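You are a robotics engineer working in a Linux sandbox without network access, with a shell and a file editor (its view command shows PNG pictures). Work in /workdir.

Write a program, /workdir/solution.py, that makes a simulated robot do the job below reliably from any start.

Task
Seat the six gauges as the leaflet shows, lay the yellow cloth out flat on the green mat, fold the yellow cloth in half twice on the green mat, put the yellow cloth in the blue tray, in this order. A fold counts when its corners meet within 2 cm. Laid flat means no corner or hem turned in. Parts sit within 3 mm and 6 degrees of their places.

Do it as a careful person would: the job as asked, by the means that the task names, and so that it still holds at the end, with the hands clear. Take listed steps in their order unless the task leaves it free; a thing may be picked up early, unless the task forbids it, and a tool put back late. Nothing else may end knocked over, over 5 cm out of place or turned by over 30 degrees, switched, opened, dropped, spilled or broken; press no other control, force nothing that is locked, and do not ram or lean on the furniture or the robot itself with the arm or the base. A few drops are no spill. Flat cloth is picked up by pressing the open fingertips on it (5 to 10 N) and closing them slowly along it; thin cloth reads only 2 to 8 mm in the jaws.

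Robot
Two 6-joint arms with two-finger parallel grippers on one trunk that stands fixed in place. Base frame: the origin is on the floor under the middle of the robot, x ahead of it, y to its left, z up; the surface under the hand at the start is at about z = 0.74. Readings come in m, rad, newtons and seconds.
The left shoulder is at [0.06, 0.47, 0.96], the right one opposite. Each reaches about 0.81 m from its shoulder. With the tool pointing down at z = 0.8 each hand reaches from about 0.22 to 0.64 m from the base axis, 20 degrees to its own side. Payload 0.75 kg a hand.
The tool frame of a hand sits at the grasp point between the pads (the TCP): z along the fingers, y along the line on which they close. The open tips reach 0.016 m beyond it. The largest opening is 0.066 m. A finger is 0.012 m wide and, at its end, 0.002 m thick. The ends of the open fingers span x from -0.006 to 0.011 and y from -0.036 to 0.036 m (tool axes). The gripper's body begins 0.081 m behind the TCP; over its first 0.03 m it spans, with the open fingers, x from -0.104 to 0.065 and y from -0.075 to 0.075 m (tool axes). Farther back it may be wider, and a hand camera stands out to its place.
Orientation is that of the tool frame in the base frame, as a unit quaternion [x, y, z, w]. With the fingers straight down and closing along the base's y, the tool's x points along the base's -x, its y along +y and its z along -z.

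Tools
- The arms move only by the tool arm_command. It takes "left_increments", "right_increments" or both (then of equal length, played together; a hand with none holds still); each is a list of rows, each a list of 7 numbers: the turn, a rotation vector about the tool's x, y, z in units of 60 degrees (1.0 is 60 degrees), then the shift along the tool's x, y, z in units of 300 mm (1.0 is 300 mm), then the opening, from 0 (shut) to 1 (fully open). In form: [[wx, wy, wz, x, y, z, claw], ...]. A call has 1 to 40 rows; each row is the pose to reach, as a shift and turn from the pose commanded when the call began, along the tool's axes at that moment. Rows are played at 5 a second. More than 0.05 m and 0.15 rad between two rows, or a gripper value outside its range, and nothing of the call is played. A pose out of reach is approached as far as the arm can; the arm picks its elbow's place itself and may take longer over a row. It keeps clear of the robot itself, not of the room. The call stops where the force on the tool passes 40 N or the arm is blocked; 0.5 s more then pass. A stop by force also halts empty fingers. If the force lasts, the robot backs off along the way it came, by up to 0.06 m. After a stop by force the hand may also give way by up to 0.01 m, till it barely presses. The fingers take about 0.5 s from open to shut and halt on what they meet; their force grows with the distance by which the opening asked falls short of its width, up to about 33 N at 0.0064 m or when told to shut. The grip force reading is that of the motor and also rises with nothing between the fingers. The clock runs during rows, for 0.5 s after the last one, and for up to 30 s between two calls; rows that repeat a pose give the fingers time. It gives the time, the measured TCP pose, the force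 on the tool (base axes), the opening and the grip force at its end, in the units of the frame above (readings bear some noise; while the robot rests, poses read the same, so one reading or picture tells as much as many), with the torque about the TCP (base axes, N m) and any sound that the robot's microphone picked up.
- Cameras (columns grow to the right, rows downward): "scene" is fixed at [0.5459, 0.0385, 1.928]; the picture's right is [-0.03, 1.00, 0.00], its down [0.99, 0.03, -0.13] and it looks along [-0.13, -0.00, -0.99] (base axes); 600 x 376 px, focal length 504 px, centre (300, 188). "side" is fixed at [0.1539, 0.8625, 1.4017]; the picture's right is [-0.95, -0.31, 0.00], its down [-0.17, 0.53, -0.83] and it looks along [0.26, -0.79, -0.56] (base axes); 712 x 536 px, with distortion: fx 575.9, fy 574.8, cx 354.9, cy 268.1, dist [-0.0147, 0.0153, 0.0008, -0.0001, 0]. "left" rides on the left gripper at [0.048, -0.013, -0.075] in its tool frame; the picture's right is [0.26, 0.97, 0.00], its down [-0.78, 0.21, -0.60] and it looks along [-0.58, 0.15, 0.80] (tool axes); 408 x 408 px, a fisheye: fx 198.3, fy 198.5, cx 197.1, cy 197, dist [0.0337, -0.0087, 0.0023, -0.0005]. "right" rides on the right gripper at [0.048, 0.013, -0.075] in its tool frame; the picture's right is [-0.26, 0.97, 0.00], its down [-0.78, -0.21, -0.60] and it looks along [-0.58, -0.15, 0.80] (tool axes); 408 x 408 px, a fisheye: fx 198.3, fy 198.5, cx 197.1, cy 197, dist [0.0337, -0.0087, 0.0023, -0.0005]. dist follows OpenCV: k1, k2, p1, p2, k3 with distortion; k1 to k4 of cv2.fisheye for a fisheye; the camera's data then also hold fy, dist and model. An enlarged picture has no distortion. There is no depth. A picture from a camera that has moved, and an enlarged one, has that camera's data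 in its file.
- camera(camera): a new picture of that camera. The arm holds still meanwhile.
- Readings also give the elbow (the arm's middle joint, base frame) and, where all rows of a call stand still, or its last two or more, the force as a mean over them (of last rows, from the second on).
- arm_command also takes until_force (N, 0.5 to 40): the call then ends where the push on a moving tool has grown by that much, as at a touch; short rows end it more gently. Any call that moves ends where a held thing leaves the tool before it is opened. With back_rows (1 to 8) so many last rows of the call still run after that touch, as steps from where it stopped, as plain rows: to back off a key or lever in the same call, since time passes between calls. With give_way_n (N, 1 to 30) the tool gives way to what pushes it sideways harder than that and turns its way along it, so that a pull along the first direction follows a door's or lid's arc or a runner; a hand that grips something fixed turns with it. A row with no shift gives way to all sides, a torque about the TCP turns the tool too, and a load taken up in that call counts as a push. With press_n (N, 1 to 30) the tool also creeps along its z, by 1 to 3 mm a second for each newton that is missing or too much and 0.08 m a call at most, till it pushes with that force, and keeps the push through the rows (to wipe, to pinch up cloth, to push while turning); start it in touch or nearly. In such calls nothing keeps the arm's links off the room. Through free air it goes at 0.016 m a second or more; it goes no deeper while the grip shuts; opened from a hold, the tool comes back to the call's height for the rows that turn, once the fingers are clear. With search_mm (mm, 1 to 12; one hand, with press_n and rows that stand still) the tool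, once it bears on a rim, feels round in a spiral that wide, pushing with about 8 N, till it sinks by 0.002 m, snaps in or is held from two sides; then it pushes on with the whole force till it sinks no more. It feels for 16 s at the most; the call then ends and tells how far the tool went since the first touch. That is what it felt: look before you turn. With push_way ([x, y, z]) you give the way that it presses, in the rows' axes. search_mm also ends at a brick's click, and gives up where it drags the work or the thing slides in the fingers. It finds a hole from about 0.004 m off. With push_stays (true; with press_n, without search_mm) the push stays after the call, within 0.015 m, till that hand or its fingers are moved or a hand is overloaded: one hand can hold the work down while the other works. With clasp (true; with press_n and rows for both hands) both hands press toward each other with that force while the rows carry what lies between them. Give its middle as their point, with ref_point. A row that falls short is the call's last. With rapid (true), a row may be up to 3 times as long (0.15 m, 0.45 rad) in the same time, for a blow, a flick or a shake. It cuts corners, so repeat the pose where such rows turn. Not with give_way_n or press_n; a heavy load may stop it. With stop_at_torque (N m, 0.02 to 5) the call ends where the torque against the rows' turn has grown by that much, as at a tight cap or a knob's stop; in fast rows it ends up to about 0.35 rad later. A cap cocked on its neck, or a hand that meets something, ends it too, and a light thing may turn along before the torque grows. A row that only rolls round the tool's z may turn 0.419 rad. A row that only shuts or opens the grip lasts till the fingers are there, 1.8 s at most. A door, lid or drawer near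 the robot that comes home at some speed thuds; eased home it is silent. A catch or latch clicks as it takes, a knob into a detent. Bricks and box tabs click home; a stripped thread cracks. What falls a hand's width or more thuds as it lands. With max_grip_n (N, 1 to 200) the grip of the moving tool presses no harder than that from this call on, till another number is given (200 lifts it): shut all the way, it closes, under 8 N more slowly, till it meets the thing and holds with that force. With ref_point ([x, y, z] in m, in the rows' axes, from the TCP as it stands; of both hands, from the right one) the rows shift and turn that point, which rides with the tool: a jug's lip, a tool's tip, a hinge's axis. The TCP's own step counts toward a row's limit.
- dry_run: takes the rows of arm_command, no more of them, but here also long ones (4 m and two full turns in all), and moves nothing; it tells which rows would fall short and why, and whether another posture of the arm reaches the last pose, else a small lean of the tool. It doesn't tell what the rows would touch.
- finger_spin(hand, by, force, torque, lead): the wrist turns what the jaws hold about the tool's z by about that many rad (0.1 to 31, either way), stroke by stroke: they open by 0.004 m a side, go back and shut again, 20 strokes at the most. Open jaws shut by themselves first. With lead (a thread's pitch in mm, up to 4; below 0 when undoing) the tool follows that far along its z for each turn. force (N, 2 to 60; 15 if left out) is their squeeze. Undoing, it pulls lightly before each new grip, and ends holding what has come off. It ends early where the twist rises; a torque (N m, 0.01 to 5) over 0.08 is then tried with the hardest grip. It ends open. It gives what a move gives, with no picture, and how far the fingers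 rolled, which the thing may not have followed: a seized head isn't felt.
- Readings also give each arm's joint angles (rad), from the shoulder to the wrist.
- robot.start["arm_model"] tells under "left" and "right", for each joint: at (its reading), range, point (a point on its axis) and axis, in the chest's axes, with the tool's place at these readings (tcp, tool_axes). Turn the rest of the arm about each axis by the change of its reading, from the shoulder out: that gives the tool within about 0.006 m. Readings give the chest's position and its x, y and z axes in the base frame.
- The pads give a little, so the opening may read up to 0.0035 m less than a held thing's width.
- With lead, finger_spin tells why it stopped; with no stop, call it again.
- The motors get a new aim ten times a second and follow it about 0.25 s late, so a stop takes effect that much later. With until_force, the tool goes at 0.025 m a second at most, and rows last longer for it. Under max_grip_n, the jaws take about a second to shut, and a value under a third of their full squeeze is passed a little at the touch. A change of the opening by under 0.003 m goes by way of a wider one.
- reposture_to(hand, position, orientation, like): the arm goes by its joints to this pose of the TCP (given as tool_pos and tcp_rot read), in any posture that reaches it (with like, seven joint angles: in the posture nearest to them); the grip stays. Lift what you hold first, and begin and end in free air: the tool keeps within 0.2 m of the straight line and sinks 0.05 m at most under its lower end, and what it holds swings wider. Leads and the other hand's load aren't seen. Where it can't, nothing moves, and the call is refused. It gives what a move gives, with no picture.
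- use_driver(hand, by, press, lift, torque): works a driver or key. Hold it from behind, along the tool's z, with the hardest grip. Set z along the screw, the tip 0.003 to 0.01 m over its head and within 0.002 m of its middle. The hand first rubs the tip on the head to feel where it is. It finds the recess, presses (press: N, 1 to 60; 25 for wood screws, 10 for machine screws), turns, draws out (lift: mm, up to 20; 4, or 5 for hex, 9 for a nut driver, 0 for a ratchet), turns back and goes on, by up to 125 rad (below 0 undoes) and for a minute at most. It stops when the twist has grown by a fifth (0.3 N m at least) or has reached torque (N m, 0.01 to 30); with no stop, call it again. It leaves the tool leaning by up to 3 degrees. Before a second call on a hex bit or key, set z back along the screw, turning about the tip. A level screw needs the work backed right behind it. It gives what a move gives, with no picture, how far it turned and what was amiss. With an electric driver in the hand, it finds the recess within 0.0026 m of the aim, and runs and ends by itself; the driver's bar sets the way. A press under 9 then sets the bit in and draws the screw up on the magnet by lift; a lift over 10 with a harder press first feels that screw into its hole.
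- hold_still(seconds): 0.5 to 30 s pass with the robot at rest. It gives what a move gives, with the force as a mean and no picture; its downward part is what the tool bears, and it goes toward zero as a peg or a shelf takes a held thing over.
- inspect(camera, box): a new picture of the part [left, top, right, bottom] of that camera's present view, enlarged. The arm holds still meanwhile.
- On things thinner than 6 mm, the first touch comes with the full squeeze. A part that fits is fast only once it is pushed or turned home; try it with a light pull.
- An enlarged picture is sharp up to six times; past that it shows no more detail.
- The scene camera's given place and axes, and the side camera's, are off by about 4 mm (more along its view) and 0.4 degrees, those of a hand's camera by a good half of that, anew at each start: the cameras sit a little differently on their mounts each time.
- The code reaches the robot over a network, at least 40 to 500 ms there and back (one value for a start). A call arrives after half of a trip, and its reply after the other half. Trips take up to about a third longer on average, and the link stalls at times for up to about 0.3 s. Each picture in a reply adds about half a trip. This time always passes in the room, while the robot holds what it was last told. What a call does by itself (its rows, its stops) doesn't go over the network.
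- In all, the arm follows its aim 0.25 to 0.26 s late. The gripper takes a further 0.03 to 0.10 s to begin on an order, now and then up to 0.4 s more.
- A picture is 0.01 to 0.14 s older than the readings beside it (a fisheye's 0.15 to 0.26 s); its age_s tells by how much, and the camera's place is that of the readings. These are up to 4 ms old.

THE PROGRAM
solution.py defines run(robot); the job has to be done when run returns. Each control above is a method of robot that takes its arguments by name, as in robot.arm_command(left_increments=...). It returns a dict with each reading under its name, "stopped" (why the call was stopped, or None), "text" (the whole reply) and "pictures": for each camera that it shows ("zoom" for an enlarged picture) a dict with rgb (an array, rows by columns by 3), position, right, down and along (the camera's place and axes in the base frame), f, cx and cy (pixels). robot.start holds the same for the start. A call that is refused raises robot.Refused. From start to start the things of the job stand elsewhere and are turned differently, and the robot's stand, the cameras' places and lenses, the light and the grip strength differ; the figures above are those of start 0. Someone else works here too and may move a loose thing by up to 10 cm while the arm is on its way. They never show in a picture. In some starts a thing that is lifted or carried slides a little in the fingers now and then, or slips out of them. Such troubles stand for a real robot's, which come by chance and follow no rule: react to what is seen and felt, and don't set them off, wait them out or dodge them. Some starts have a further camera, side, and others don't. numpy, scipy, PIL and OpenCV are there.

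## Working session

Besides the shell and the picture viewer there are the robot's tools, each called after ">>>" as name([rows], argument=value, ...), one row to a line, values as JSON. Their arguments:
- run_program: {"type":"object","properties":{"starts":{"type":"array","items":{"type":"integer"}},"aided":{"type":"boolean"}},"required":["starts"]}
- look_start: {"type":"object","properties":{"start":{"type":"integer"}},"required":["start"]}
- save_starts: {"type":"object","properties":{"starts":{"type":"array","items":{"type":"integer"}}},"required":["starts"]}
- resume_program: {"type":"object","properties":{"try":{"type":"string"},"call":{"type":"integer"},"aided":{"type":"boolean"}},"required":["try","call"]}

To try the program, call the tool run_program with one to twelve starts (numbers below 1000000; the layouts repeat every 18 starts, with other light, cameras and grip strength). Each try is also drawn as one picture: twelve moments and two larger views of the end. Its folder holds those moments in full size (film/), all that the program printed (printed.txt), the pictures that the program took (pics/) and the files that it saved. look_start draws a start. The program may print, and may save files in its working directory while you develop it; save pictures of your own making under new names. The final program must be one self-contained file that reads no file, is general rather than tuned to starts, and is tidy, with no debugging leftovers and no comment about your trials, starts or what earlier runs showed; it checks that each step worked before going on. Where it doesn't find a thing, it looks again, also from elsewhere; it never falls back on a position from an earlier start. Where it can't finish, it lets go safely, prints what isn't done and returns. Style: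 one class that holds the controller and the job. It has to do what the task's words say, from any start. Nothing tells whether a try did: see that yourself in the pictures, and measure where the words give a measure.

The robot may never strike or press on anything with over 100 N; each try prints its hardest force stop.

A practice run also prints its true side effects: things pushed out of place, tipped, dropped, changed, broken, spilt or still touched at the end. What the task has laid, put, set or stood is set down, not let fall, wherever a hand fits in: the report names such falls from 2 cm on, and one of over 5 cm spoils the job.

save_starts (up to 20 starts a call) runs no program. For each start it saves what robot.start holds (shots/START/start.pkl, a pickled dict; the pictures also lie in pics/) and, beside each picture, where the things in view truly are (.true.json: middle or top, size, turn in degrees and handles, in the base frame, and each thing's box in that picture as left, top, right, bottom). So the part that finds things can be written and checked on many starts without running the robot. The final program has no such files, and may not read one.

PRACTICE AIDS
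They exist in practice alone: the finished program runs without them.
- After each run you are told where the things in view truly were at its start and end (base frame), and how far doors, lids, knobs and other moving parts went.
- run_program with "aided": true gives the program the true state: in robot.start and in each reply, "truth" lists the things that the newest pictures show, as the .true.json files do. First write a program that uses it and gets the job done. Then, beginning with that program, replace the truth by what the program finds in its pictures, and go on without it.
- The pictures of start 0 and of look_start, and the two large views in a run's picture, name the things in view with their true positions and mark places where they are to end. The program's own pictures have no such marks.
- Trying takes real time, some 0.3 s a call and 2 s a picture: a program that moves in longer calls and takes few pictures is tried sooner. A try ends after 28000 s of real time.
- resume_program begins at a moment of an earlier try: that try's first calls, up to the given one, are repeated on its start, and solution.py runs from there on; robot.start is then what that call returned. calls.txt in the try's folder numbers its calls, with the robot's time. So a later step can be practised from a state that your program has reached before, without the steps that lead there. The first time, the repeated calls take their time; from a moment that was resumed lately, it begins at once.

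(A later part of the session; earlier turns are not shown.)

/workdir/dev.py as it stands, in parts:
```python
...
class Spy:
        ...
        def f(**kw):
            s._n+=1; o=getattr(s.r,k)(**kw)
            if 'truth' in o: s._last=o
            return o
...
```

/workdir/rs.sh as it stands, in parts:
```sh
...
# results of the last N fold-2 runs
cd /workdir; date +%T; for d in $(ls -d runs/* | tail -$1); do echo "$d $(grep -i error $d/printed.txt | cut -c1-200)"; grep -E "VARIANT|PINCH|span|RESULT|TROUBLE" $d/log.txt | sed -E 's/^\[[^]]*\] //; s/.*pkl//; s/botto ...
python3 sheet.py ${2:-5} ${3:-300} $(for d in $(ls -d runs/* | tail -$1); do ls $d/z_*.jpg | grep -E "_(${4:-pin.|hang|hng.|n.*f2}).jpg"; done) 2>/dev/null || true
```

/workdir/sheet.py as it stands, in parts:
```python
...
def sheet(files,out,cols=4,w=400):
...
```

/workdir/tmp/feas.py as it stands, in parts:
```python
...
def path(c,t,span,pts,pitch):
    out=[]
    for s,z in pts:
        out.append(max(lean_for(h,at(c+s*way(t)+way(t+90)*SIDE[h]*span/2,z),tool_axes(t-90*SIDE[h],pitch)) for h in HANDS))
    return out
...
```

```bash
cd /workdir; ls runs/162_start105 | grep -E "^z_03[6-9]" | tr '\n' ' '; cat sheet.py | head -30; cat src/p1_arm.py | sed -n 1,245p
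```

```text
z_0366_n366f2.jpg z_0375_n375f2.jpg z_0380_prer.jpg z_0385_pinr.jpg z_0396_n396f2.jpg import sys,glob,cv2,numpy as np,os
def sheet(files,out,cols=4,w=400):
    ims=[]
    for f in files:
        im=cv2.imread(f); s=w/im.shape[1]; im=cv2.resize(im,None,fx=s,fy=s,interpolation=cv2.INTER_AREA)[:,:w]
        cv2.putText(im,os.path.basename(f)[:-4],(3,14),0,0.5,(255,0,255),1,cv2.LINE_AA); ims.append(im)
    rows=[]
    for i in range(0,len(ims),cols):
        r=ims[i:i+cols]; h=max(x.shape[0] for x in r); row=np.zeros((h,w*cols,3),np.uint8)
        for j,x in enumerate(r): row[:x.shape[0],j*w:j*w+x.shape[1]]=x
        rows.append(row)
    cv2.imwrite(out,np.vstack(rows))
if __name__=='__main__':
    cols,w=int(sys.argv[1]),int(sys.argv[2])
    sheet(sys.argv[3:],'/workdir/tmp/sheet.png',cols,w)
    # ---------------------------------------------------------------- arms

    def __init__(self, robot):
        self.robot = robot
        self.reading = robot.start
        self.chain, self.aim, self.goal, self.claw = {}, {}, {}, {}
        self.joints, self.slide, self.offset = {}, {}, {}
        self.error, self.doubt, self.mount = {}, {}, {}
        self.gain, self.frames = {}, {}
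        chest = np.array(robot.start["chest position"])
        used = [0, 1, 3, 4, 5, 6]
        for hand in HANDS:
            model = robot.start["arm_model"][hand]
            chain = self.chain[hand] = {
                "at": np.array(model["at"])[used], "range": np.array(model["range"])[used],
                "point": np.array(model["point"])[used] + chest, "axis": unit(np.array(model["axis"])[used]),
                "tcp": np.array(model["tcp"]) + chest,
                "axes": turn(turn_of(np.array(model["tool_axes"]).T))}
            self.aim[hand] = self.goal[hand] = chain["tcp"], chain["axes"]
            self.claw[hand] = min(1.0, self.opening(hand) / MAX_OPENING)
            self.joints[hand] = chain["at"].copy()
            self.slide[hand], self.offset[hand] = np.zeros(6), np.zeros(3)
            self.error[hand] = np.zeros(18)
            self.doubt[hand] = np.diag(np.r_[0.02, 0.01, 0.015, 0.06, 0.025, 0.05, 0.012, 0.02, 0.02,
                                             [0.002] * 3, [0.006, 0.006, 0.03], [0.008, 0.008, 0.003]] ** 2)
            picture = self.wrap_picture(robot.start["pictures"][hand], hand)
            self.mount[hand] = {"shift": np.zeros(3), "turn": picture["axes"] @ chain["axes"],
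                                "place": (picture["place"] - chain["tcp"]) @ chain["axes"]}
        #INIT

    def opening(self, hand):
        return self.reading[hand + "_gripper_width"]

    def forward(self, hand, joints):
        """Tool pose and Jacobian of the arm as its motors know it."""
        chain = self.chain[hand]
        rotation, shift, axes, points = np.eye(3), np.zeros(3), [], []
        for axis, point, angle in zip(chain["axis"], chain["point"], joints - chain["at"]):
            axes.append(rotation @ axis)
            points.append(rotation @ point + shift)
            step = turn(axis * angle)
            shift = shift + rotation @ (point - step @ point)
            rotation = rotation @ step
        place, axes = rotation @ chain["tcp"] + shift, np.array(axes)
        return place, rotation @ chain["axes"], np.vstack([np.cross(axes, place - np.array(points)).T, axes.T])

    def true_forward(self, hand, joints):
        """The same, corrected by the calibration: joint offsets, sag, tool offset and base offset."""
        error = self.error[hand]
        bent = joints + error[:6]
        bent[[1, 2, 4]] -= error[6:9] * self.forward(hand, joints)[2][2, [1, 2, 4]]
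        place, axes, jacobian = self.forward(hand, bent)
        return place + axes @ error[9:12] + error[15:], axes @ turn(error[12:15]), jacobian

    def inverse(self, hand, place, axes, joints, true=True):
        joints = joints.copy()
        for _ in range(40):
            now, now_axes, jacobian = (self.true_forward if true else self.forward)(hand, joints)
            miss = np.r_[place - now, turn_of(axes @ now_axes.T)]
            if np.abs(miss).max() < 3e-5:
                return joints
            step = np.linalg.solve(jacobian.T @ jacobian + 1e-6 * np.eye(6), jacobian.T @ miss)
            joints += step / max(1.0, np.abs(step).max() / 0.3)
        raise Trouble(f"the {hand} hand cannot reach {np.round(place, 2)}")

    def read_joints(self, hand):
        """Joint angles, refined by the finer reading of the tool's pose."""
        rough = np.array(self.reading[hand + "_joint angles"])[[0, 1, 3, 4, 5, 6]]
        place, axes, jacobian = self.forward(hand, rough)
        miss = np.array(self.reading[hand + "_tool_pos"]) - place
        return rough + jacobian[:3].T @ np.linalg.solve(jacobian[:3] @ jacobian[:3].T + 1e-3 * np.eye(3), miss)

    def pose(self, hand):
        """Where the tool truly is."""
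        return self.true_forward(hand, self.read_joints(hand))[:2]

    def learn_pose(self, hand, joints, place, axes, noise):
        """Kalman update of the calibration from one measured tool pose."""
        now, now_axes, jacobian = self.true_forward(hand, joints)
        effect = np.zeros((6, 18))
        effect[:, :6] = jacobian
        effect[:, 6:9] = -jacobian[:, [1, 2, 4]] * jacobian[2, [1, 2, 4]]
        effect[:3, 9:12] = effect[3:, 12:15] = now_axes
        effect[:3, 15:] = np.eye(3)
        doubt = self.doubt[hand] + effect.T @ effect * 1e-7
        gain = doubt @ effect.T @ np.linalg.inv(effect @ doubt @ effect.T + noise)
        self.error[hand] = self.error[hand] + gain @ np.r_[place - now, turn_of(axes @ now_axes.T)]
        self.doubt[hand] = (np.eye(18) - gain @ effect) @ doubt

    def lag(self, hand, joints, slide):
        """How far each motor's aim must lead its joint to overcome weight and friction."""
        lever = -self.forward(hand, joints)[2][2]
        middle = np.array([2, 12 - 42 * lever[1], -9 + 20 * lever[2], -11, 1 - 45 * lever[4], 5])
        width = np.array([2.5, 4 + 27 * lever[1], 7.5, 0, 3.5, 2.5])
        return (middle + width * slide) * 1e-3

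    def stretch(self, hand, place, axes):
        """Distance from shoulder to wrist, and the wrist's bend (below 0 if upward), at a tool pose."""
        wrist = place - WRIST_LENGTH * axes[:, 2] - self.chain[hand]["point"][1]
        distance = length(wrist)
        slope = np.arcsin(wrist[2] / distance) - np.arccos(min(1.0, distance / 0.606))
        forearm = np.r_[np.cos(slope) * unit(wrist[:2]), np.sin(slope)]
        under = np.r_[np.sin(slope) * unit(wrist[:2]), -np.cos(slope)]
        return distance, np.copysign(np.arccos(np.clip(forearm @ axes[:, 2], -1, 1)), under @ axes[:, 2])

    def bearing(self, hand, place):
        return heading(np.asarray(place)[:2] - self.chain[hand]["point"][1][:2])

    def least_pitch(self, hand, place, yaw, limit=0.555, most=80):
        """The smallest lean with which a place is in easy reach, or None."""
        for pitch in range(most + 1):
            distance, bend = self.stretch(hand, place, tool_axes(yaw, pitch))
            if distance < limit and 0.4 < bend < 2.0:
                return pitch
        return None

    def easy_axes(self, hand, place, yaw=None, pitch=0):
        """A comfortable tool orientation for a place."""
        yaw = self.bearing(hand, place) if yaw is None else yaw
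        least = self.least_pitch(hand, place, yaw)
        least = 45 if least is None else least
        while pitch > least and self.stretch(hand, place, tool_axes(yaw, pitch))[1] < 0.4:
            pitch -= 2
        return tool_axes(yaw, max(pitch, least))

    def plan(self, routes, pace):
        """Cuts the hands' waypoints into equally many true poses, all within reach, with their openings."""
        paths = {hand: [] for hand in routes}
        now = {hand: (*self.goal[hand], self.claw[hand]) for hand in routes}
        for points in zip(*routes.values()):
            ends, rows = {}, 1
            for hand, point in zip(routes, points):
                place, axes, claw = now[hand]
                ends[hand] = (np.asarray(point.get("to", place), float) + point.get("by", 0.0),
                              point.get("axes", axes), point.get("claw", claw))
                rows = max(rows, point.get("rows", 1), length(ends[hand][0] - place) / pace,
                           length(turn_of(axes.T @ ends[hand][1])) / min(0.13, 8 * pace))
            for hand in routes:
                (place, axes, claw), end = now[hand], ends[hand]
                spin = turn_of(axes.T @ end[1])
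                for part in np.linspace(0, 1, int(np.ceil(rows - 1e-6)) + 1)[1:]:
                    between, turned = place + part * (end[0] - place), axes @ turn(part * spin)
                    wrist = between - WRIST_LENGTH * turned[:, 2] - self.chain[hand]["point"][1]
                    excess = length(wrist[:2]) - np.sqrt(max(0.0, FULL_REACH ** 2 - wrist[2] ** 2))
                    between[:2] -= max(0.0, excess) * unit(wrist[:2])
                    paths[hand].append((between, turned, claw + part * (end[2] - claw)))
            now = ends
        return paths

    def move(self, pace=0.035, rest=1, options=None, **routes):
        """Moves one or both hands through waypoints. A waypoint may give a place (to), a shift (by),
        an orientation (axes), an opening (claw) and a least number of rows."""
        routes = {hand: route if isinstance(route, list) else [route] for hand, route in routes.items()}
        paths, aims, ends = self.plan(routes, pace), {}, {}
        for hand, path in paths.items():
            joints, slide = self.joints[hand], self.slide[hand]
            aims[hand] = [(*self.aim[hand], self.claw[hand])]
            for place, axes, claw in path:
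                before, joints = joints, self.inverse(hand, place - self.offset[hand], axes, joints)
                if abs(joints[3]) > max(2.3, abs(before[3])):
                    raise Trouble(f"the {hand} wrist would have to flip")
                slide = np.clip(slide + (joints - before) / 0.002, -1, 1)
                aims[hand].append((*self.forward(hand, joints + self.lag(hand, joints, slide))[:2], claw))
            ends[hand] = joints, slide, path[-1][:2]
        for hand in paths:
            self.joints[hand], self.slide[hand], self.goal[hand] = ends[hand]
        self.play(aims, rest, options or {})

    def play(self, aims, rest, options):
        """Sends motor aims as rows; it is trouble if they are stopped or end far from the goal."""
        rows = {hand: [] for hand in aims}
        for pairs in zip(*(zip(aim, aim[1:]) for aim in aims.values())):
            spins = [turn_of(start[1].T @ end[1]) for start, end in pairs]
            count = max(max(length(end[0] - start[0]) / 0.048, length(spin) / 0.145, 1.0)
                        for (start, end), spin in zip(pairs, spins))
            for hand, (start, end), spin in zip(aims, pairs, spins):
                for part in np.linspace(0, 1, int(np.ceil(count)) + 1)[1:]:
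                    rows[hand].append((start[0] + part * (end[0] - start[0]), start[1] @ turn(part * spin),
                                       start[2] + part * (end[2] - start[2])))
        rows = {hand: path + path[-1:] * rest for hand, path in rows.items()}
        for first in range(0, len(next(iter(rows.values()))), 40):
            call = {}
            for hand, path in rows.items():
                place, axes = self.aim[hand]
                call[hand + "_increments"] = [
                    np.r_[turn_of(axes.T @ row[1]) / (np.pi / 3), (row[0] - place) @ axes / 0.3,
                          np.clip(row[2], 0, 1)].tolist() for row in path[first:first + 40]]
            self.reading = self.robot.arm_command(**call, **options)
            for hand, path in rows.items():
                last = path[first:first + 40][-1]
                self.aim[hand], self.claw[hand] = last[:2], last[2]
            self.trace_call(rows, options)  #dbg
            if self.reading["stopped"] or "out of reach" in self.reading["text"]:
                short = max(length(self.pose(hand)[0] - self.goal[hand][0]) for hand in rows)
                for hand in rows:
                    self.resume(hand, exact=bool(self.reading["stopped"]))
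                if self.reading["stopped"] or short > 0.025:
                    raise Trouble(self.reading["stopped"] or "a pose is out of reach")
                return

    def resume(self, hand, exact):
        """Takes up the pose at which a call has left a hand."""
        joints = self.joints[hand] = self.read_joints(hand)
        self.goal[hand], self.offset[hand] = self.pose(hand), np.zeros(3)
        self.aim[hand] = self.forward(hand, joints + (0 if exact else self.lag(hand, joints, 0)))[:2]
        if self.claw[hand] > 0:
            self.claw[hand] = min(1.0, self.opening(hand) / MAX_OPENING)

    def trim(self, hand, point=np.zeros(3), share=1.0):
        """Makes later moves allow for how far a point of the tool rests from where it was sent."""
        (place, axes), (sent, sent_axes, _) = self.pose(hand), self.true_forward(hand, self.joints[hand])
        self.offset[hand] = self.offset[hand] + share * (place - sent + (axes - sent_axes) @ point - self.offset[hand])

    def regain_posture(self, hand, place, axes):
        """Goes by the joints to a pose in free air, in the arm's usual posture."""
        joints = self.chain[hand]["at"]
        for part in np.linspace(0, 1, 9)[1:]:
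            start, start_axes = self.chain[hand]["tcp"], self.chain[hand]["axes"]
            joints = self.inverse(hand, start + part * (place - start), start_axes @ turn(part * turn_of(start_axes.T @ axes)), joints)
        aim = self.forward(hand, joints + self.lag(hand, joints, 0))[:2]
        self.reading = self.robot.reposture_to(hand=hand, position=aim[0].tolist(), like=np.insert(joints, 2, 0).tolist(),
                                               orientation=Rotation.from_matrix(aim[1]).as_quat().tolist())
        self.aim[hand], self.goal[hand], self.joints[hand], self.offset[hand] = aim, (place, axes), joints, np.zeros(3)

    def park(self, *hands):
        """Raises the hands and draws them back out of the overhead camera's view."""
        routes = {}
        for hand in hands:
            place, axes = self.goal[hand]
            raised = at(place, max(place[2], 0.92))
            if self.stretch(hand, raised, axes)[0] > 0.575:
                raised[:2] -= 0.03 * way(self.bearing(hand, place))
            between = np.array([min(place[0], 0.3), 0.25 * SIDE[hand], 1.04])
            routes[hand] = [{"to": raised}, {"to": between, "axes": self.easy_axes(hand, between)},
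                            {"to": np.array([0.15, 0.22 * SIDE[hand], 1.06]), "axes": tool_axes(-70 * SIDE[hand])}]
            if length(place - routes[hand][2]["to"]) < 0.02:
                del routes[hand]
        try:
            if routes:
                self.move(pace=0.045, rest=0, **routes)
        except Trouble:
            for hand, (_, between, parked) in routes.items():
                self.regain_posture(hand, between["to"], between["axes"])
                self.move(pace=0.045, rest=0, **{hand: parked})
```

```bash
cd /workdir; python3 sheet.py 4 400 runs/162_start105/z_0375* runs/162_start105/z_0380* runs/162_start105/z_0385* runs/162_start105/z_0396* runs/162_start102/z_0617* runs/162_start102/z_06*prer* runs/162_start102/z_0627_pinr.jpg runs/162_start102/z_0638* 2>&1 | tail -1; ls runs/162_start102 | grep z_06
```

```text
z_0608_n608f2.jpg
z_0617_n617f2.jpg
z_0622_prer.jpg
z_0627_pinr.jpg
z_0638_n638f2.jpg
```

View /workdir/tmp/sheet.png

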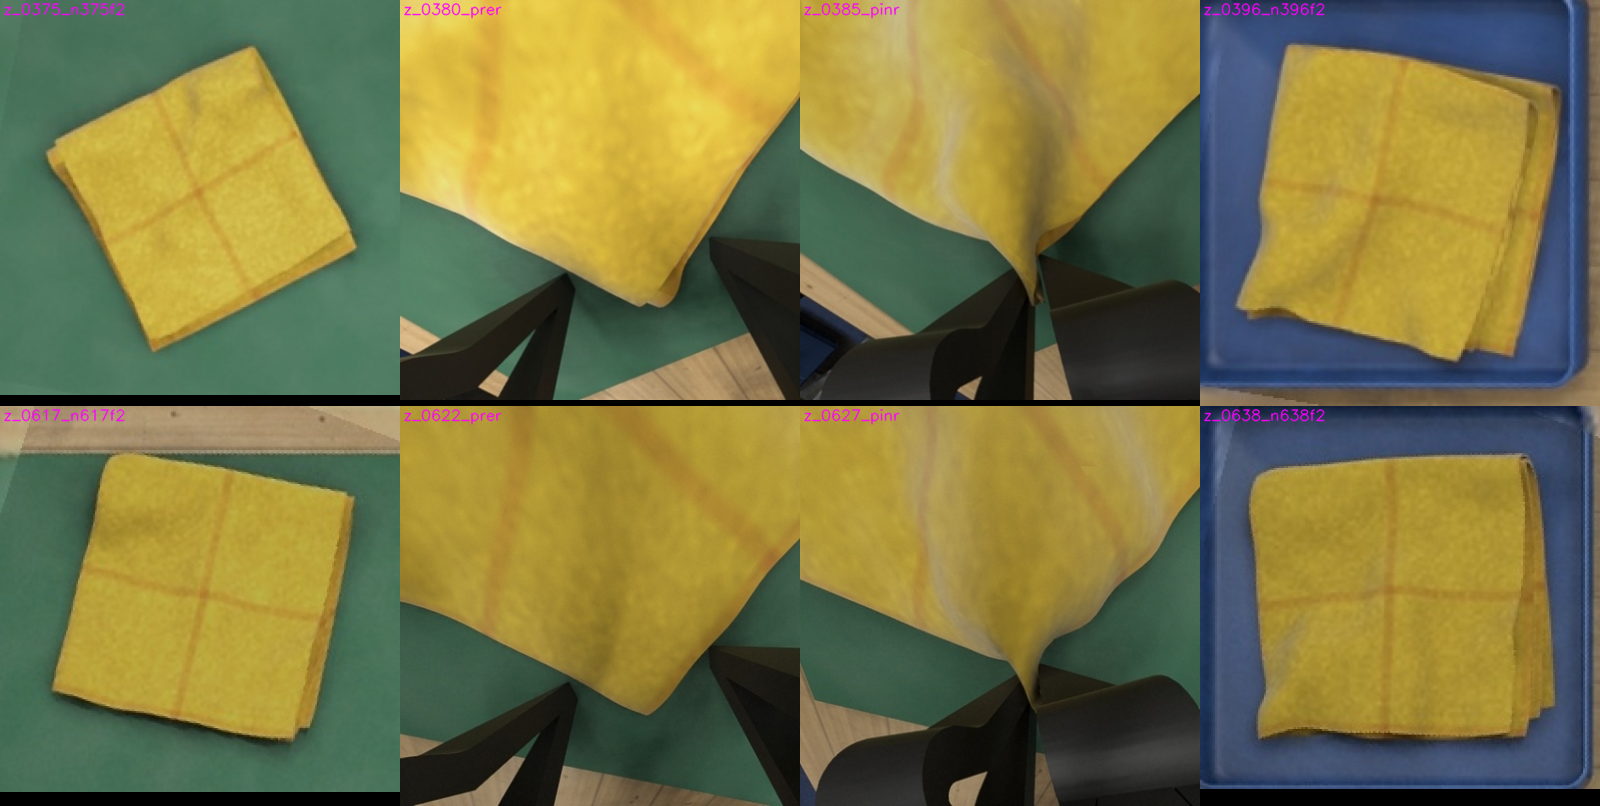

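```bash
cd /workdir; for d in runs/162_start*; do grep -H -E "PINCH [0-9]" $d/log.txt | sed 's|runs/162_start||; s|/log.txt||'; done; grep -n "def ground" -A8 src/p*.py; grep -n "def let_go" -B22 -A14 src/p5_cloth.py; grep -n "def locate" -A32 src/p*.py
```

```text
100:[c536 t939 w1298] PINCH 2.4 0.4
100:[c751 t1324 w1782] PINCH 2.4 0.8
100:[c934 t1669 w2203] PINCH 2.0 0.0
101:[c298 t512 w763] PINCH 0.0 1.6
101:[c659 t1190 w1758] PINCH 2.5 2.2
102:[c359 t663 w962] PINCH 2.4 2.7
102:[c595 t1124 w1619] PINCH 2.0 2.0
103:[c377 t627 w899] PINCH 2.2 2.6
103:[c662 t1151 w1739] PINCH 1.9 1.9
104:[c397 t703 w1108] PINCH 0.0 2.2
104:[c644 t1158 w1695] PINCH 1.3 2.2
105:[c353 t643 w917] PINCH 1.6 8.2
106:[c299 t490 w772] PINCH 2.2 0.0
106:[c419 t692 w1077] PINCH 2.2 2.0
106:[c656 t1106 w1703] PINCH 1.3 6.5
107:[c316 t613 w936] PINCH 2.2 1.6
97:[c374 t686 w1022] PINCH 2.0 8.7
97:[c538 t990 w1496] PINCH 3.5 2.0
97:[c722 t1330 w2004] PINCH 1.7 0.6
98:[c664 t1148 w1618] PINCH 2.4 2.0
99:[c263 t462 w677] PINCH 2.0 0.0
99:[c368 t641 w973] PINCH 6.6 2.3
src/p2_see.py:204:    def ground(self, point):
src/p2_see.py-205-        return MAT_Z if self.on_mat(point) else TABLE_Z
src/p2_see.py-206-
src/p2_see.py-207-    # ---------------------------------------------------------------- where a hand truly is
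src/p2_see.py-208-
src/p2_see.py-209-    def map_view(self, place, axes, rays, pixel_angle):
src/p2_see.py-210-        """The map as a camera would see it, which pixels show bare bench, and their distances."""
src/p2_see.py-211-        world = rays @ axes.astype(np.float32)
src/p2_see.py-212-        sink = np.minimum(world[..., 2], -0.02)
270-
271-    @staticmethod
272-    def hang_path(hold, middle, yaw, z):
273-        """A path that peels the held cloth off the bench and turns it as it comes free."""
274-        return [(hold.middle + part * (middle - hold.middle), height, hold.yaw + turned * (yaw - hold.yaw))
275-                for part, height, turned in ((0.05, 0.87, 0.1), (0.2, 0.97, 0.35), (0.55, z, 0.75), (1, z, 1))]
276-
277-    @staticmethod
278-    def drag_path(start, end, yaw, drop, low):
279-        """A path that lays cloth hanging down by drop so that its lowest hem always trails."""
280-        travel = length(end - start)
281-        return [(start + unit(end - start) * (ahead * drop + dragged * (travel - drop)), max(low, MAT_Z + height * drop), yaw)
282-                for ahead, height, dragged in DRAG_CURVE]
283-
284-    @staticmethod
285-    def first_feasible(plan, choices):
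286-        """The plan for the first of these choices with which it is within reach."""
287-        for choice in choices:
288-            with contextlib.suppress(Trouble):
289-                return plan(choice)
290-        raise Trouble("the cloth cannot be laid within reach")
291-
292:    def let_go(self, *hands):
293-        """Opens the hands and draws them off; shutting them then tells whether cloth has come along."""
294-        for claw in (0.5, 1.0, 1.0):
295-            axes = {hand: self.goal[hand][1] for hand in hands}
296-            self.jaws(hands, 0.016)
297-            self.move(rest=2, **{hand: {"claw": claw, "by": axes[hand][:, 1] * axes[hand][2, 1] * claw * 0.045, "rows": 3} for hand in hands})
298-            self.move(pace=0.014, rest=0, **{hand: [{"by": -0.017 * axes[hand][:, 2]}, {"by": UP * 0.055}] for hand in hands})
299-            self.jaws(hands, 0)
300-            hands = [hand for hand in hands if self.opening(hand) > HELD_CLOTH]
301-            if not hands:
302-                return
303-            self.log("HOOKED", hands)  #dbg
304-            self.move(pace=0.02, **{hand: {"by": -UP * 0.06} for hand in hands})
305-
306-    def trail(self, hand):
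src/p2_see.py:273:    def locate(self, hand, picture=None, rough=False):
src/p2_see.py-274-        """A hand camera's picture with its measured pose; the measurement also calibrates the arm."""
src/p2_see.py-275-        picture = picture or self.take(hand)
src/p2_see.py-276-        place, axes, likeness, covariance = self.match_map(picture, rough)
src/p2_see.py-277-        picture["located"] = bool(likeness > (0.5 if rough else 0.3))
src/p2_see.py-278-        self.log("locate", hand, round(likeness, 2), (place - picture["place"]) * 1e3, np.degrees(turn_of(axes.T @ picture["axes"])))  #dbg
src/p2_see.py-279-        if picture["located"]:
src/p2_see.py-280-            picture.update(place=place, axes=axes)
src/p2_see.py-281-            tool = self.tool_pose(hand, picture)
src/p2_see.py-282-            carry = np.kron(np.eye(2), axes.T)
src/p2_see.py-283-            carry[:3, 3:] = np.cross(axes, tool[0] - place).T
src/p2_see.py-284-            noise = carry @ covariance @ carry.T + np.diag(np.repeat([0.0006, 0.002], 3) ** 2)
src/p2_see.py-285-            for _ in range(1 + rough):
src/p2_see.py-286-                self.learn_pose(hand, picture["joints"], *tool, noise * (1 + rough))
src/p2_see.py-287-        return picture
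src/p2_see.py-288-
src/p2_see.py-289-    def find_fingertips(self, hand, picture):
src/p2_see.py-290-        """Corrects the hand camera's place on the gripper by where it sees the open fingers' tips."""
src/p2_see.py-291-        place, axes = self.tool_pose(hand, picture)
src/p2_see.py-292-        tips = np.array([[TIP_CORNER, side * self.opening(hand) / 2, TIP_LENGTH - 0.001] for side in (-1, 1)])
src/p2_see.py-293-        light = picture["rgb"].max(-1).astype(np.float32)
src/p2_see.py-294-        found = []
src/p2_see.py-295-        for tip in tips:
src/p2_see.py-296-            guess, ahead = self.project(picture, place + (tip + [[0, 0, 0], [0.005, -0.1 * tip[1], 0]]) @ axes.T)
src/p2_see.py-297-            pixels = guess + np.moveaxis(np.indices((145, 145)), 0, -1) * 0.25 - 18
src/p2_see.py-298-            values = cv2.remap(light, pixels.astype(np.float32), None, cv2.INTER_CUBIC)
src/p2_see.py-299-            dark, bright = np.percentile(values, [8, 70])
src/p2_see.py-300-            if bright < dark + 40:
src/p2_see.py-301-                return
src/p2_see.py-302-            finger = pixels[largest_blob(values < (dark + bright) / 2)]
src/p2_see.py-303-            found.append(finger[np.argmax(finger @ unit(ahead - guess))])
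src/p2_see.py-304-
src/p2_see.py-305-        def misses(shift):
```

```bash
cd /workdir; cat > tmp/f2.py <<'E'
import sys,glob,re,os
sys.path.insert(0,'.')
from sheet import sheet
run=sys.argv[1]; files=[]
for spec in sys.argv[2:]:
    s,c,far=spec.split(':'); d=f'runs/{run}_start{s}'; c=int(c)
    zs=sorted(glob.glob(d+'/z_*')); n=lambda f:int(os.path.basename(f)[2:6])
    strip=[f for f in zs if n(f)<=c and 'f1' in f][-1]
    g=[f for f in zs if n(f)<=c and f.endswith('_g'+far+'.jpg')][-1]
    p=[f for f in zs if c<=n(f)<c+4 and f.endswith('pin'+far+'.jpg')][0]
    files+=[strip,g,p]
sheet(files,'tmp/sheet.png',6,300)
E
python3 tmp/f2.py 162 100:536:r 100:751:r 100:934:r 101:298:l 104:397:l 97:722:r 99:263:r 107:316:r 102:359:l 99:368:r; grep -E "OFFSETS|GAP|recentre|locate|PINCH [0-9]" runs/162_start100/log.txt | awk '/PINCH/{for(i=NR-7;i<NR;i++)print a[i]; print} {a[NR]=$0}' | cut -c1-150
```

```text
[c519 t908 w1243] locate right 0.75 [-0.0117 -0.2472 0.2826] [ 0.0917 0.0303 -0.1491]
[c526 t920 w1264] OFFSETS [6. 6. 6. 5.] [6.4 5.2] 9.021e-14
[c526 t920 w1264] GAP 0.05152 44 18
[c528 t924 w1267] locate left 0.41 [-2.5 1.5 5.2] [-0.7074 0.2882 -0.5466]
[c529 t924 w1268] locate right 0.54 [-0.8971 0.0861 -0.3527] [ 0.0185 -0.2475 0.016 ]
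[c529 t924 w1268] recentre left [0.1 8.5]
[c529 t924 w1268] recentre right [0.1 8.5]
[c536 t939 w1298] PINCH 2.4 0.4
[c735 t1296 w1744] locate right 0.76 [-0.0383 -0.284 0.2461] [ 0.126 0.0032 -0.1032]
[c742 t1308 w1758] OFFSETS [5. 7. 6. 6.] [5.6 6.4] -2.6
[c742 t1308 w1758] GAP 0.05885 44 16
[c744 t1312 w1761] locate left 0.37 [-2.8 1.7 4.5] [-0.7028 0.1599 -0.6043]
[c745 t1312 w1762] locate right 0.54 [-0.7996 0.0921 -0.3759] [ 0.0423 -0.217 -0.0001]
[c745 t1312 w1762] recentre left [ 0.2 10.2]
[c745 t1312 w1762] recentre right [0.1 8.2]
[c751 t1324 w1782] PINCH 2.4 0.8
[c918 t1639 w2156] locate right 0.82 [-0.1912 -0.1834 0.3401] [ 0.0102 -0.0135 -0.0159]
[c925 t1650 w2173] OFFSETS [4. 5. 4. 2.] [5.2 2.4] 9.021e-14
[c925 t1650 w2173] GAP 0.05826 44 16
[c927 t1655 w2176] locate left 0.31 [ 0.0077 0.2618 -0.7501] [ 0.114 -0.3488 -0.1944]
[c928 t1655 w2177] locate right 0.55 [-0.8288 0.1773 -0.4589] [ 0.0107 -0.1874 0.0085]
[c928 t1655 w2177] recentre left [0.2 8.2]
[c928 t1655 w2177] recentre right [0.1 8.2]
[c934 t1669 w2203] PINCH 2.0 0.0
```

View /workdir/tmp/sheet.png

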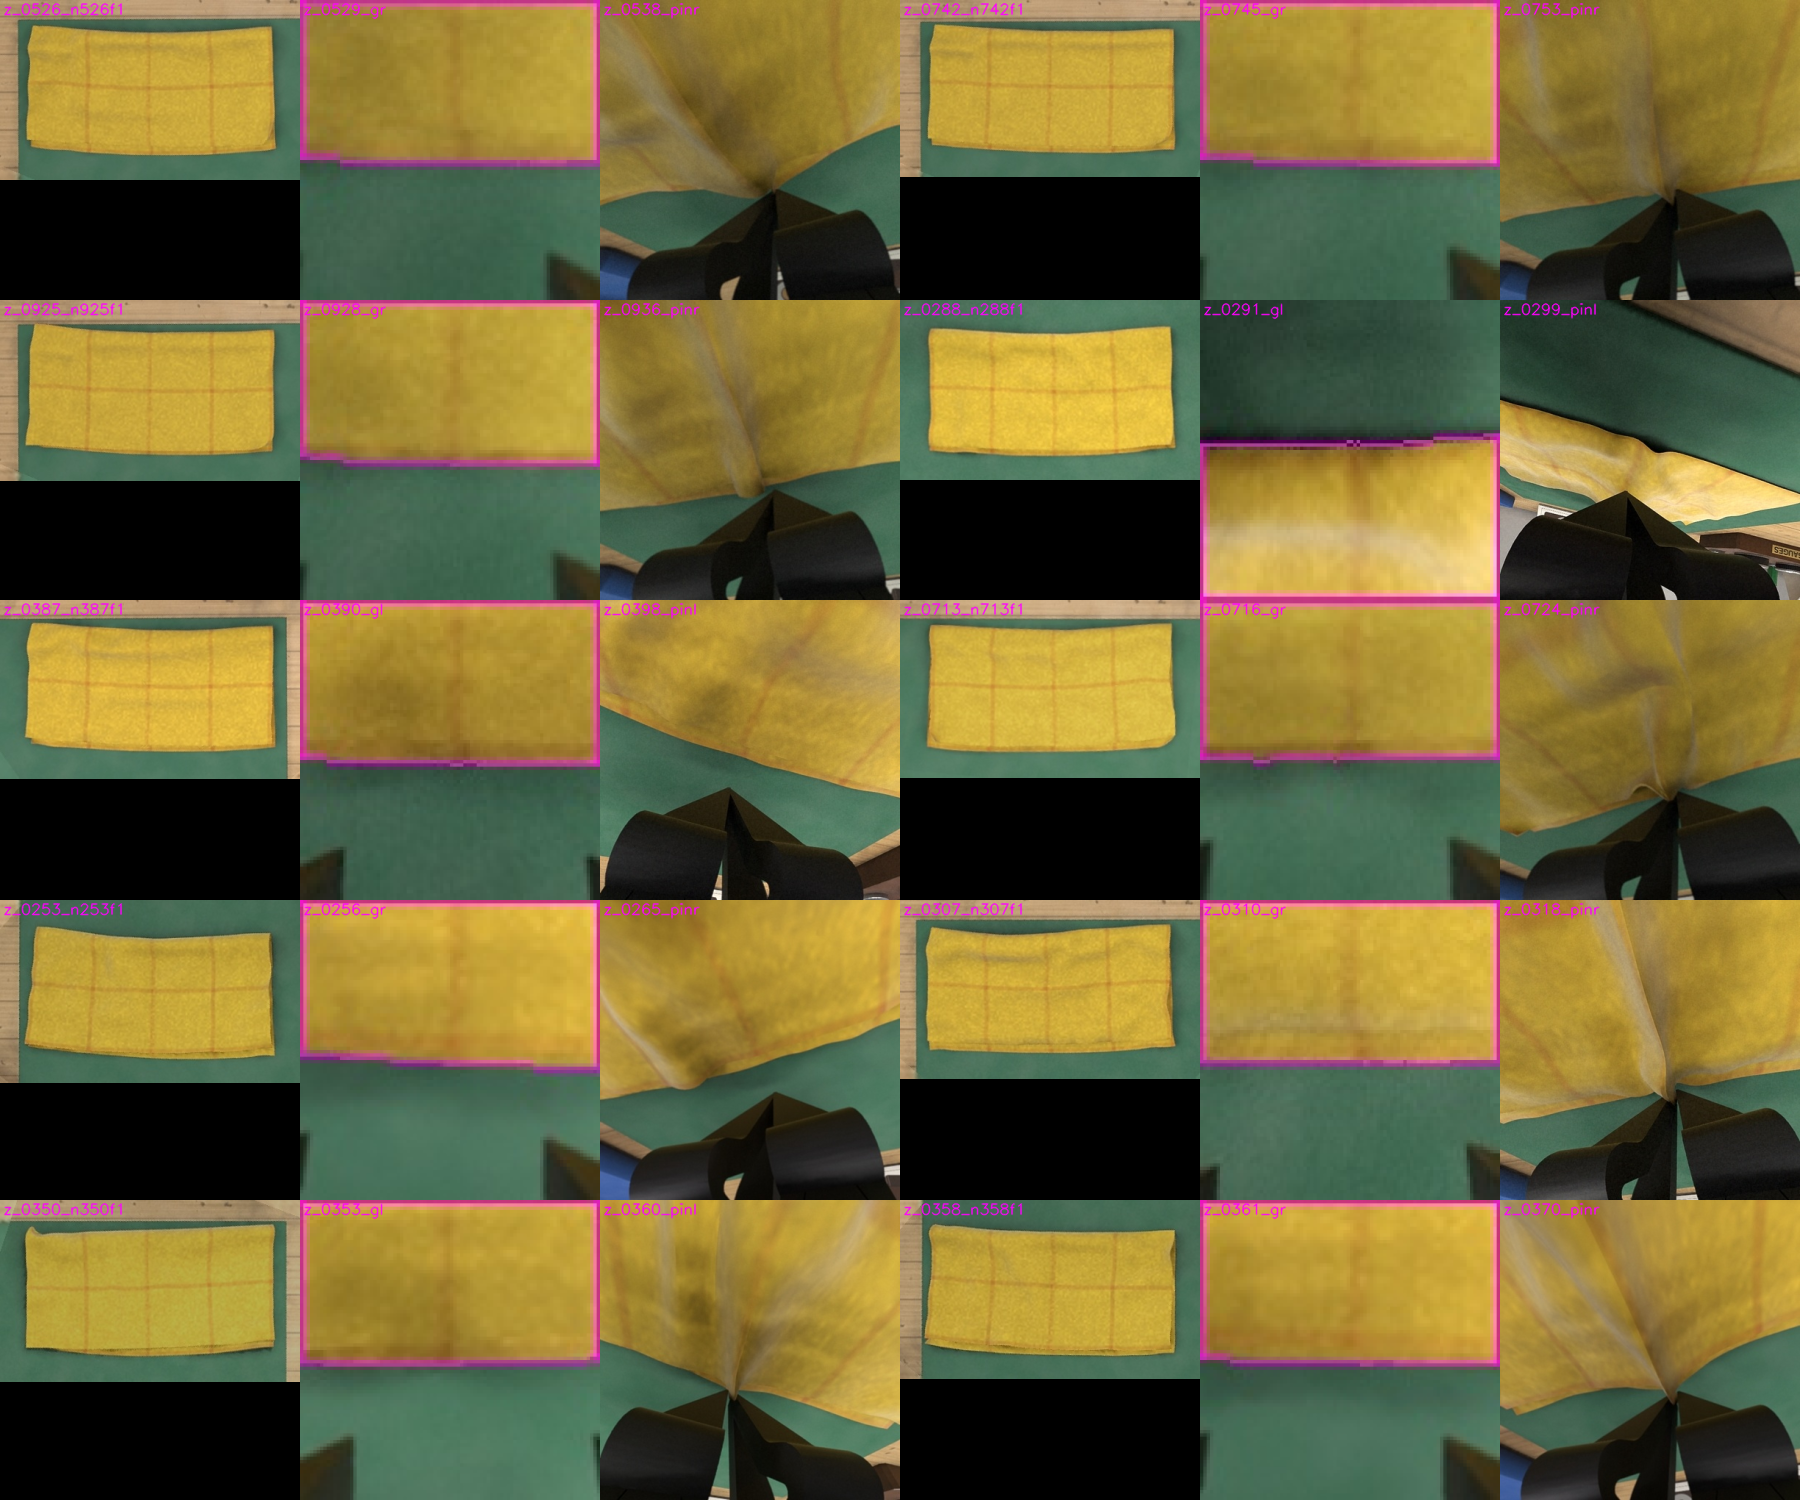

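```bash
cd /workdir; for spec in 100:536 100:934 104:397 99:263 97:722 101:298 106:299 102:359 107:316 99:368 103:377; do s=${spec%:*}; c=${spec#*:}; echo "== $spec"; grep -E "^\[c($((c-6))|$((c-5))|$((c-4))|$((c-3))|$((c-2))|$((c-1))|$c) " runs/162_start$s/log.txt | grep -E " mv|PINCH" | sed -E "s/\{.*//; s/ t[0-9]+ w[0-9]+\]//" | cut -c1-175; done
```

```text
== 100:536
[c530 mv 4 l:[0.387,-0.063,0.765] e[1.9,1.1,0.2] F[1,-10,5] w40.0 g0.0 r:[0.536,-0.064,0.767] e[0.2,0.7,0.9] F[-19,-20,6] w50.0 g0.1
[c531 mv 5 l:[0.388,-0.064,0.765] e[2.7,0.2,0.1] F[-7,14,12] w40.0 g0.2 r:[0.538,-0.062,0.763] e[2.4,3.1,-2.4] F[8,7,14] w50.4 g0.8 
[c532 mv 8 l:[0.391,-0.065,0.765] e[5.3,-0.3,0.4] F[-6,18,11] w6.4 g11.1 
[c533 mv 8 r:[0.537,-0.058,0.764] e[0.9,7.0,-2.0] F[-11,-11,2] w3.2 g0.1 
[c534 mv 4 r:[0.538,-0.057,0.765] e[1.0,1.3,1.2] F[-14,-15,2] w3.2 g0.6 
[c535 mv 3 l:[0.391,-0.065,0.766] e[6.1,-0.4,1.0] F[-1,4,0] w2.4 g10.6 r:[0.538,-0.054,0.769] e[1.9,3.8,5.0] F[-17,-17,3] w0.8 g32.9 
[c536 mv 4 l:[0.392,-0.067,0.799] e[7.2,-2.5,9.0] F[9,-26,-8] w2.4 g10.8 r:[0.538,-0.055,0.793] e[1.5,3.2,4.8] F[9,9,-10] w0.4 g32.8
[c536 PINCH 2.4 0.4
== 100:934
[c929 mv 4 l:[0.38,-0.06,0.763] e[1.2,0.8,-2.1] F[-4,11,7] w39.6 g0.1 r:[0.531,-0.063,0.765] e[0.0,0.3,-0.1] F[-18,-19,5] w50.0 g0.0
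[c930 mv 5 l:[0.382,-0.061,0.763] e[2.7,-0.3,-2.2] F[-9,18,13] w39.2 g0.1 r:[0.534,-0.06,0.764] e[3.4,3.8,-2.1] F[15,13,12] w49.2 g0.1 
[c931 mv 8 l:[0.384,-0.062,0.763] e[5.1,-1.2,-1.9] F[-3,8,9] w7.2 g15.1 
[c932 mv 8 r:[0.532,-0.055,0.764] e[0.8,8.7,-1.6] F[6,9,10] w3.2 g0.5 
[c933 mv 3 l:[0.384,-0.062,0.763] e[5.4,-1.1,-1.9] F[-2,6,10] w6.8 g14.7 r:[0.532,-0.055,0.764] e[0.9,8.7,-1.6] F[17,19,10] w0.0 g24.3 
[c934 mv 4 l:[0.383,-0.059,0.781] e[4.3,1.8,-9.2] F[7,-23,-10] w2.0 g10.8 r:[0.525,-0.063,0.773] e[-5.5,0.5,-17.4] F[17,17,-8] w0.0 g23.9
[c934 PINCH 2.0 0.0
== 104:397
[c391 mv 4 l:[0.48,0.052,0.767] e[0.9,0.5,1.2] F[-15,17,5] w50.0 g0.0 r:[0.331,0.054,0.767] e[2.6,-0.4,2.4] F[-3,-14,6] w39.8 g0.1
[c392 mv 5 l:[0.483,0.049,0.763] e[3.4,-1.9,-2.4] F[5,-7,14] w50.2 g0.4 r:[0.333,0.056,0.766] e[4.5,2.3,0.7] F[-8,-21,13] w39.5 g0.1 
[c393 mv 8 r:[0.336,0.059,0.766] e[7.5,5.0,1.0] F[-1,3,1] w4.2 g0.1 
[c394 mv 4 r:[0.337,0.06,0.768] e[1.0,1.3,2.0] F[-5,-16,4] w3.7 g0.4 
[c395 mv 8 l:[0.483,0.049,0.765] e[4.0,-2.2,-0.8] F[-2,1,2] w4.3 g0.0 
[c396 mv 3 l:[0.484,0.049,0.765] e[4.4,-2.1,-0.8] F[2,-2,1] w0.0 g17.4 r:[0.338,0.061,0.769] e[2.0,2.3,2.9] F[-2,-7,2] w2.2 g11.2 
[c397 mv 4 l:[0.484,0.05,0.793] e[4.2,-1.6,3.0] F[10,-11,-7] w0.0 g17.2 r:[0.338,0.06,0.794] e[2.7,0.6,3.4] F[6,20,-10] w2.2 g10.6
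[c397 PINCH 0.0 2.2
== 99:263
[c257 mv 4 l:[0.326,-0.06,0.764] e[2.1,0.3,-1.0] F[0,-5,4] w39.8 g0.1 r:[0.474,-0.065,0.767] e[1.0,0.3,1.4] F[-12,-14,4] w49.5 g0.0
[c258 mv 5 l:[0.327,-0.061,0.763] e[3.6,-0.8,-2.5] F[-9,22,15] w39.8 g0.0 r:[0.475,-0.062,0.763] e[2.0,3.1,-2.2] F[-4,-6,12] w49.9 g1.5 
[c259 mv 8 l:[0.33,-0.062,0.763] e[6.2,-1.5,-2.0] F[1,2,-1] w4.3 g0.1 
[c260 mv 4 l:[0.331,-0.062,0.764] e[1.0,-0.4,0.9] F[1,-9,1] w3.9 g0.2 
[c261 mv 8 r:[0.475,-0.062,0.764] e[2.0,3.8,-1.7] F[0,0,-1] w3.9 g0.1 
[c262 mv 3 l:[0.331,-0.062,0.763] e[1.1,0.2,0.3] F[0,-4,2] w2.0 g10.6 r:[0.475,-0.062,0.764] e[2.0,3.8,-1.7] F[0,-1,0] w0.0 g18.3 
[c263 mv 4 l:[0.332,-0.063,0.793] e[1.5,-1.0,4.9] F[5,-23,-9] w2.0 g9.5 r:[0.477,-0.062,0.794] e[3.6,2.9,3.2] F[6,7,-8] w0.0 g18.2
[c263 PINCH 2.0 0.0
== 97:722
[c717 mv 4 l:[0.334,-0.073,0.766] e[0.6,0.8,1.0] F[0,-6,4] w39.7 g0.1 r:[0.484,-0.074,0.767] e[-1.0,0.9,1.4] F[-12,-15,5] w49.9 g0.1
[c718 mv 5 l:[0.336,-0.074,0.762] e[2.6,0.0,-3.5] F[-9,25,13] w40.0 g0.4 r:[0.487,-0.072,0.763] e[1.3,3.5,-2.6] F[4,5,13] w49.9 g0.1 
[c719 mv 8 l:[0.338,-0.077,0.762] e[4.4,-2.3,-3.4] F[-2,2,10] w2.9 g0.0 
[c720 mv 8 r:[0.488,-0.071,0.763] e[2.4,4.5,-2.4] F[-3,-4,10] w8.4 g5.7 
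[c721 mv 3 l:[0.338,-0.077,0.762] e[4.4,-2.3,-3.3] F[-4,19,10] w1.7 g11.4 r:[0.488,-0.072,0.763] e[2.7,3.5,-2.4] F[1,0,11] w4.1 g8.8 
[c722 mv 4 l:[0.337,-0.073,0.779] e[3.8,1.4,-10.8] F[6,-26,-10] w1.7 g11.3 r:[0.483,-0.073,0.776] e[-2.5,1.7,-14.1] F[8,8,-9] w0.6 g28.1
[c722 PINCH 1.7 0.6
== 101:298
[c292 mv 4 l:[0.319,-0.072,0.763] e[1.3,1.2,-2.0] F[1,-2,5] w39.6 g0.1 r:[0.472,-0.073,0.766] e[1.8,-0.0,0.2] F[-13,-16,5] w49.9 g0.1
[c293 mv 5 l:[0.32,-0.073,0.76] e[2.2,0.7,-5.0] F[-8,24,15] w39.8 g0.2 r:[0.473,-0.07,0.763] e[3.6,2.7,-2.9] F[-5,-7,14] w49.3 g0.0 
[c294 mv 8 l:[0.322,-0.075,0.76] e[4.4,-2.2,-5.0] F[-1,-3,8] w3.1 g0.0 
[c295 mv 8 r:[0.473,-0.068,0.763] e[3.3,4.8,-2.6] F[1,1,1] w34.2 g0.1 
[c296 mv 4 r:[0.475,-0.066,0.765] e[2.0,2.0,1.9] F[-11,-13,3] w3.4 g0.1 
[c297 mv 3 l:[0.322,-0.076,0.76] e[4.0,-2.7,-4.8] F[0,2,0] w0.0 g17.4 r:[0.476,-0.066,0.765] e[2.4,1.9,2.0] F[-1,0,3] w1.6 g10.7 
[c298 mv 4 l:[0.322,-0.078,0.793] e[4.6,-5.2,3.4] F[4,-25,-10] w0.0 g17.6 r:[0.474,-0.067,0.788] e[1.3,0.6,0.4] F[-1,-2,-10] w1.6 g10.8
[c298 PINCH 0.0 1.6
== 106:299
[c293 mv 4 l:[0.483,0.046,0.765] e[0.4,-0.5,-0.4] F[-15,18,5] w50.0 g0.0 r:[0.335,0.049,0.766] e[3.1,-0.4,0.7] F[1,6,5] w40.0 g0.1
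[c294 mv 5 l:[0.484,0.043,0.764] e[2.1,-3.7,-2.0] F[-2,3,13] w50.7 g2.1 r:[0.335,0.049,0.764] e[3.8,-0.0,-1.2] F[-8,-17,15] w39.6 g0.1 
[c295 mv 8 r:[0.336,0.052,0.764] e[4.5,2.7,-0.8] F[-4,-4,10] w5.6 g8.7 
[c296 mv 8 l:[0.485,0.043,0.764] e[3.0,-3.4,-1.4] F[1,-1,2] w37.1 g0.0 
[c297 mv 4 l:[0.487,0.042,0.766] e[2.1,-1.5,1.7] F[-9,11,3] w3.7 g0.6 
[c298 mv 3 l:[0.487,0.041,0.766] e[2.1,-2.0,1.9] F[-5,5,3] w2.2 g12.2 r:[0.336,0.053,0.765] e[4.3,4.0,-0.0] F[-1,0,1] w0.0 g17.3 
[c299 mv 4 l:[0.488,0.041,0.794] e[3.0,-2.0,4.9] F[9,-9,-8] w2.2 g12.0 r:[0.337,0.055,0.796] e[5.2,5.7,5.9] F[8,23,-10] w0.0 g16.9
[c299 PINCH 2.2 0.0
== 102:359
[c354 mv 4 l:[0.487,0.055,0.764] e[1.7,1.3,-1.0] F[-15,17,5] w50.0 g0.0 r:[0.334,0.048,0.764] e[2.9,-2.1,-0.6] F[-2,-3,7] w39.4 g2.0
[c355 mv 5 l:[0.489,0.052,0.763] e[3.9,-2.0,-2.0] F[-2,4,12] w50.0 g0.2 r:[0.335,0.049,0.764] e[4.2,-0.9,-0.8] F[-5,-9,12] w39.4 g0.1 
[c356 mv 8 r:[0.337,0.049,0.764] e[6.1,-0.5,-0.8] F[-2,-6,10] w4.4 g0.1 
[c357 mv 8 l:[0.49,0.05,0.763] e[4.6,-3.7,-2.2] F[3,-2,12] w4.1 g0.2 
[c358 mv 3 l:[0.49,0.05,0.763] e[4.6,-3.7,-2.2] F[-3,3,10] w2.4 g10.2 r:[0.337,0.049,0.764] e[6.4,-0.4,-0.9] F[-1,9,9] w2.7 g11.5 
[c359 mv 4 l:[0.486,0.053,0.779] e[0.6,-1.0,-11.4] F[18,-20,-8] w2.4 g10.3 r:[0.336,0.047,0.78] e[5.6,-2.9,-10.2] F[6,22,-10] w2.7 g11.3
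[c359 PINCH 2.4 2.7
== 107:316
[c311 mv 4 l:[0.386,-0.06,0.766] e[2.8,-0.0,0.9] F[2,-6,4] w39.7 g0.1 r:[0.531,-0.059,0.765] e[-0.4,0.1,-0.7] F[-22,-22,6] w50.0 g0.0
[c312 mv 5 l:[0.388,-0.062,0.765] e[4.6,-1.8,0.4] F[-11,23,16] w39.7 g0.1 r:[0.534,-0.056,0.763] e[2.0,3.5,-2.9] F[10,8,13] w50.5 g1.3 
[c313 mv 8 l:[0.39,-0.062,0.766] e[6.8,-2.0,0.5] F[-6,12,12] w5.9 g9.6 
[c314 mv 8 r:[0.535,-0.056,0.763] e[3.7,3.3,-2.8] F[3,1,11] w4.3 g0.7 
[c315 mv 3 l:[0.39,-0.062,0.766] e[7.0,-2.2,0.5] F[-4,8,12] w5.9 g9.2 r:[0.535,-0.056,0.763] e[3.8,3.1,-3.0] F[3,0,12] w1.9 g10.6 
[c316 mv 4 l:[0.387,-0.055,0.777] e[4.3,4.7,-12.6] F[3,-7,-7] w2.2 g10.3 r:[0.527,-0.059,0.772] e[-4.3,0.7,-19.0] F[24,23,-9] w1.6 g10.5
[c316 PINCH 2.2 1.6
== 99:368
[c362 mv 4 l:[0.319,-0.064,0.764] e[-0.0,0.0,-1.3] F[-1,5,6] w40.6 g0.0 r:[0.473,-0.071,0.766] e[1.9,0.6,1.0] F[-11,-13,5] w49.5 g0.0
[c363 mv 5 l:[0.32,-0.066,0.763] e[1.6,-1.7,-2.3] F[-7,21,13] w39.0 g0.1 r:[0.474,-0.069,0.763] e[3.0,3.4,-2.1] F[1,-1,12] w49.9 g1.5 
[c364 mv 8 l:[0.322,-0.066,0.763] e[3.5,-2.4,-2.2] F[-2,3,9] w7.0 g23.1 
[c365 mv 8 r:[0.474,-0.065,0.764] e[3.2,6.9,-1.9] F[1,1,1] w10.9 g0.0 
[c366 mv 4 r:[0.475,-0.065,0.764] e[1.5,0.6,0.9] F[-10,-12,3] w3.9 g0.2 
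[c367 mv 3 l:[0.322,-0.067,0.763] e[3.4,-2.6,-2.0] F[1,-10,0] w7.0 g22.7 r:[0.476,-0.063,0.765] e[2.0,1.9,1.3] F[-10,-12,2] w2.3 g10.5 
[c368 mv 4 l:[0.323,-0.069,0.796] e[4.5,-5.2,6.1] F[5,-18,-9] w6.6 g22.6 r:[0.476,-0.063,0.792] e[1.9,1.8,3.1] F[2,2,-8] w2.3 g10.8
[c368 PINCH 6.6 2.3
== 103:377
[c371 mv 4 l:[0.333,-0.075,0.767] e[2.1,0.6,2.3] F[1,-8,4] w40.3 g0.2 r:[0.483,-0.086,0.766] e[0.5,0.9,0.1] F[-14,-15,5] w50.0 g0.1
[c372 mv 5 l:[0.336,-0.076,0.763] e[4.4,-0.4,-1.9] F[-7,19,13] w40.0 g0.0 r:[0.485,-0.083,0.763] e[2.7,3.1,-2.5] F[4,4,15] w50.3 g0.5 
[c373 mv 8 l:[0.342,-0.075,0.764] e[11.2,0.6,-1.2] F[0,-4,-1] w3.3 g0.1 
[c374 mv 4 l:[0.343,-0.075,0.764] e[0.2,0.1,0.0] F[0,3,3] w3.3 g0.0 
[c375 mv 8 r:[0.485,-0.083,0.764] e[2.7,3.1,-1.8] F[1,1,1] w3.3 g0.0 
[c376 mv 3 l:[0.343,-0.075,0.764] e[0.5,0.3,0.1] F[1,-8,1] w2.2 g9.6 r:[0.485,-0.083,0.764] e[2.7,3.2,-1.8] F[-1,0,1] w2.6 g10.0 
[c377 mv 4 l:[0.344,-0.076,0.793] e[2.0,-0.5,4.1] F[7,-24,-10] w2.2 g8.8 r:[0.484,-0.085,0.791] e[1.3,1.8,0.8] F[17,16,-8] w2.6 g10.2
[c377 PINCH 2.2 2.6
```

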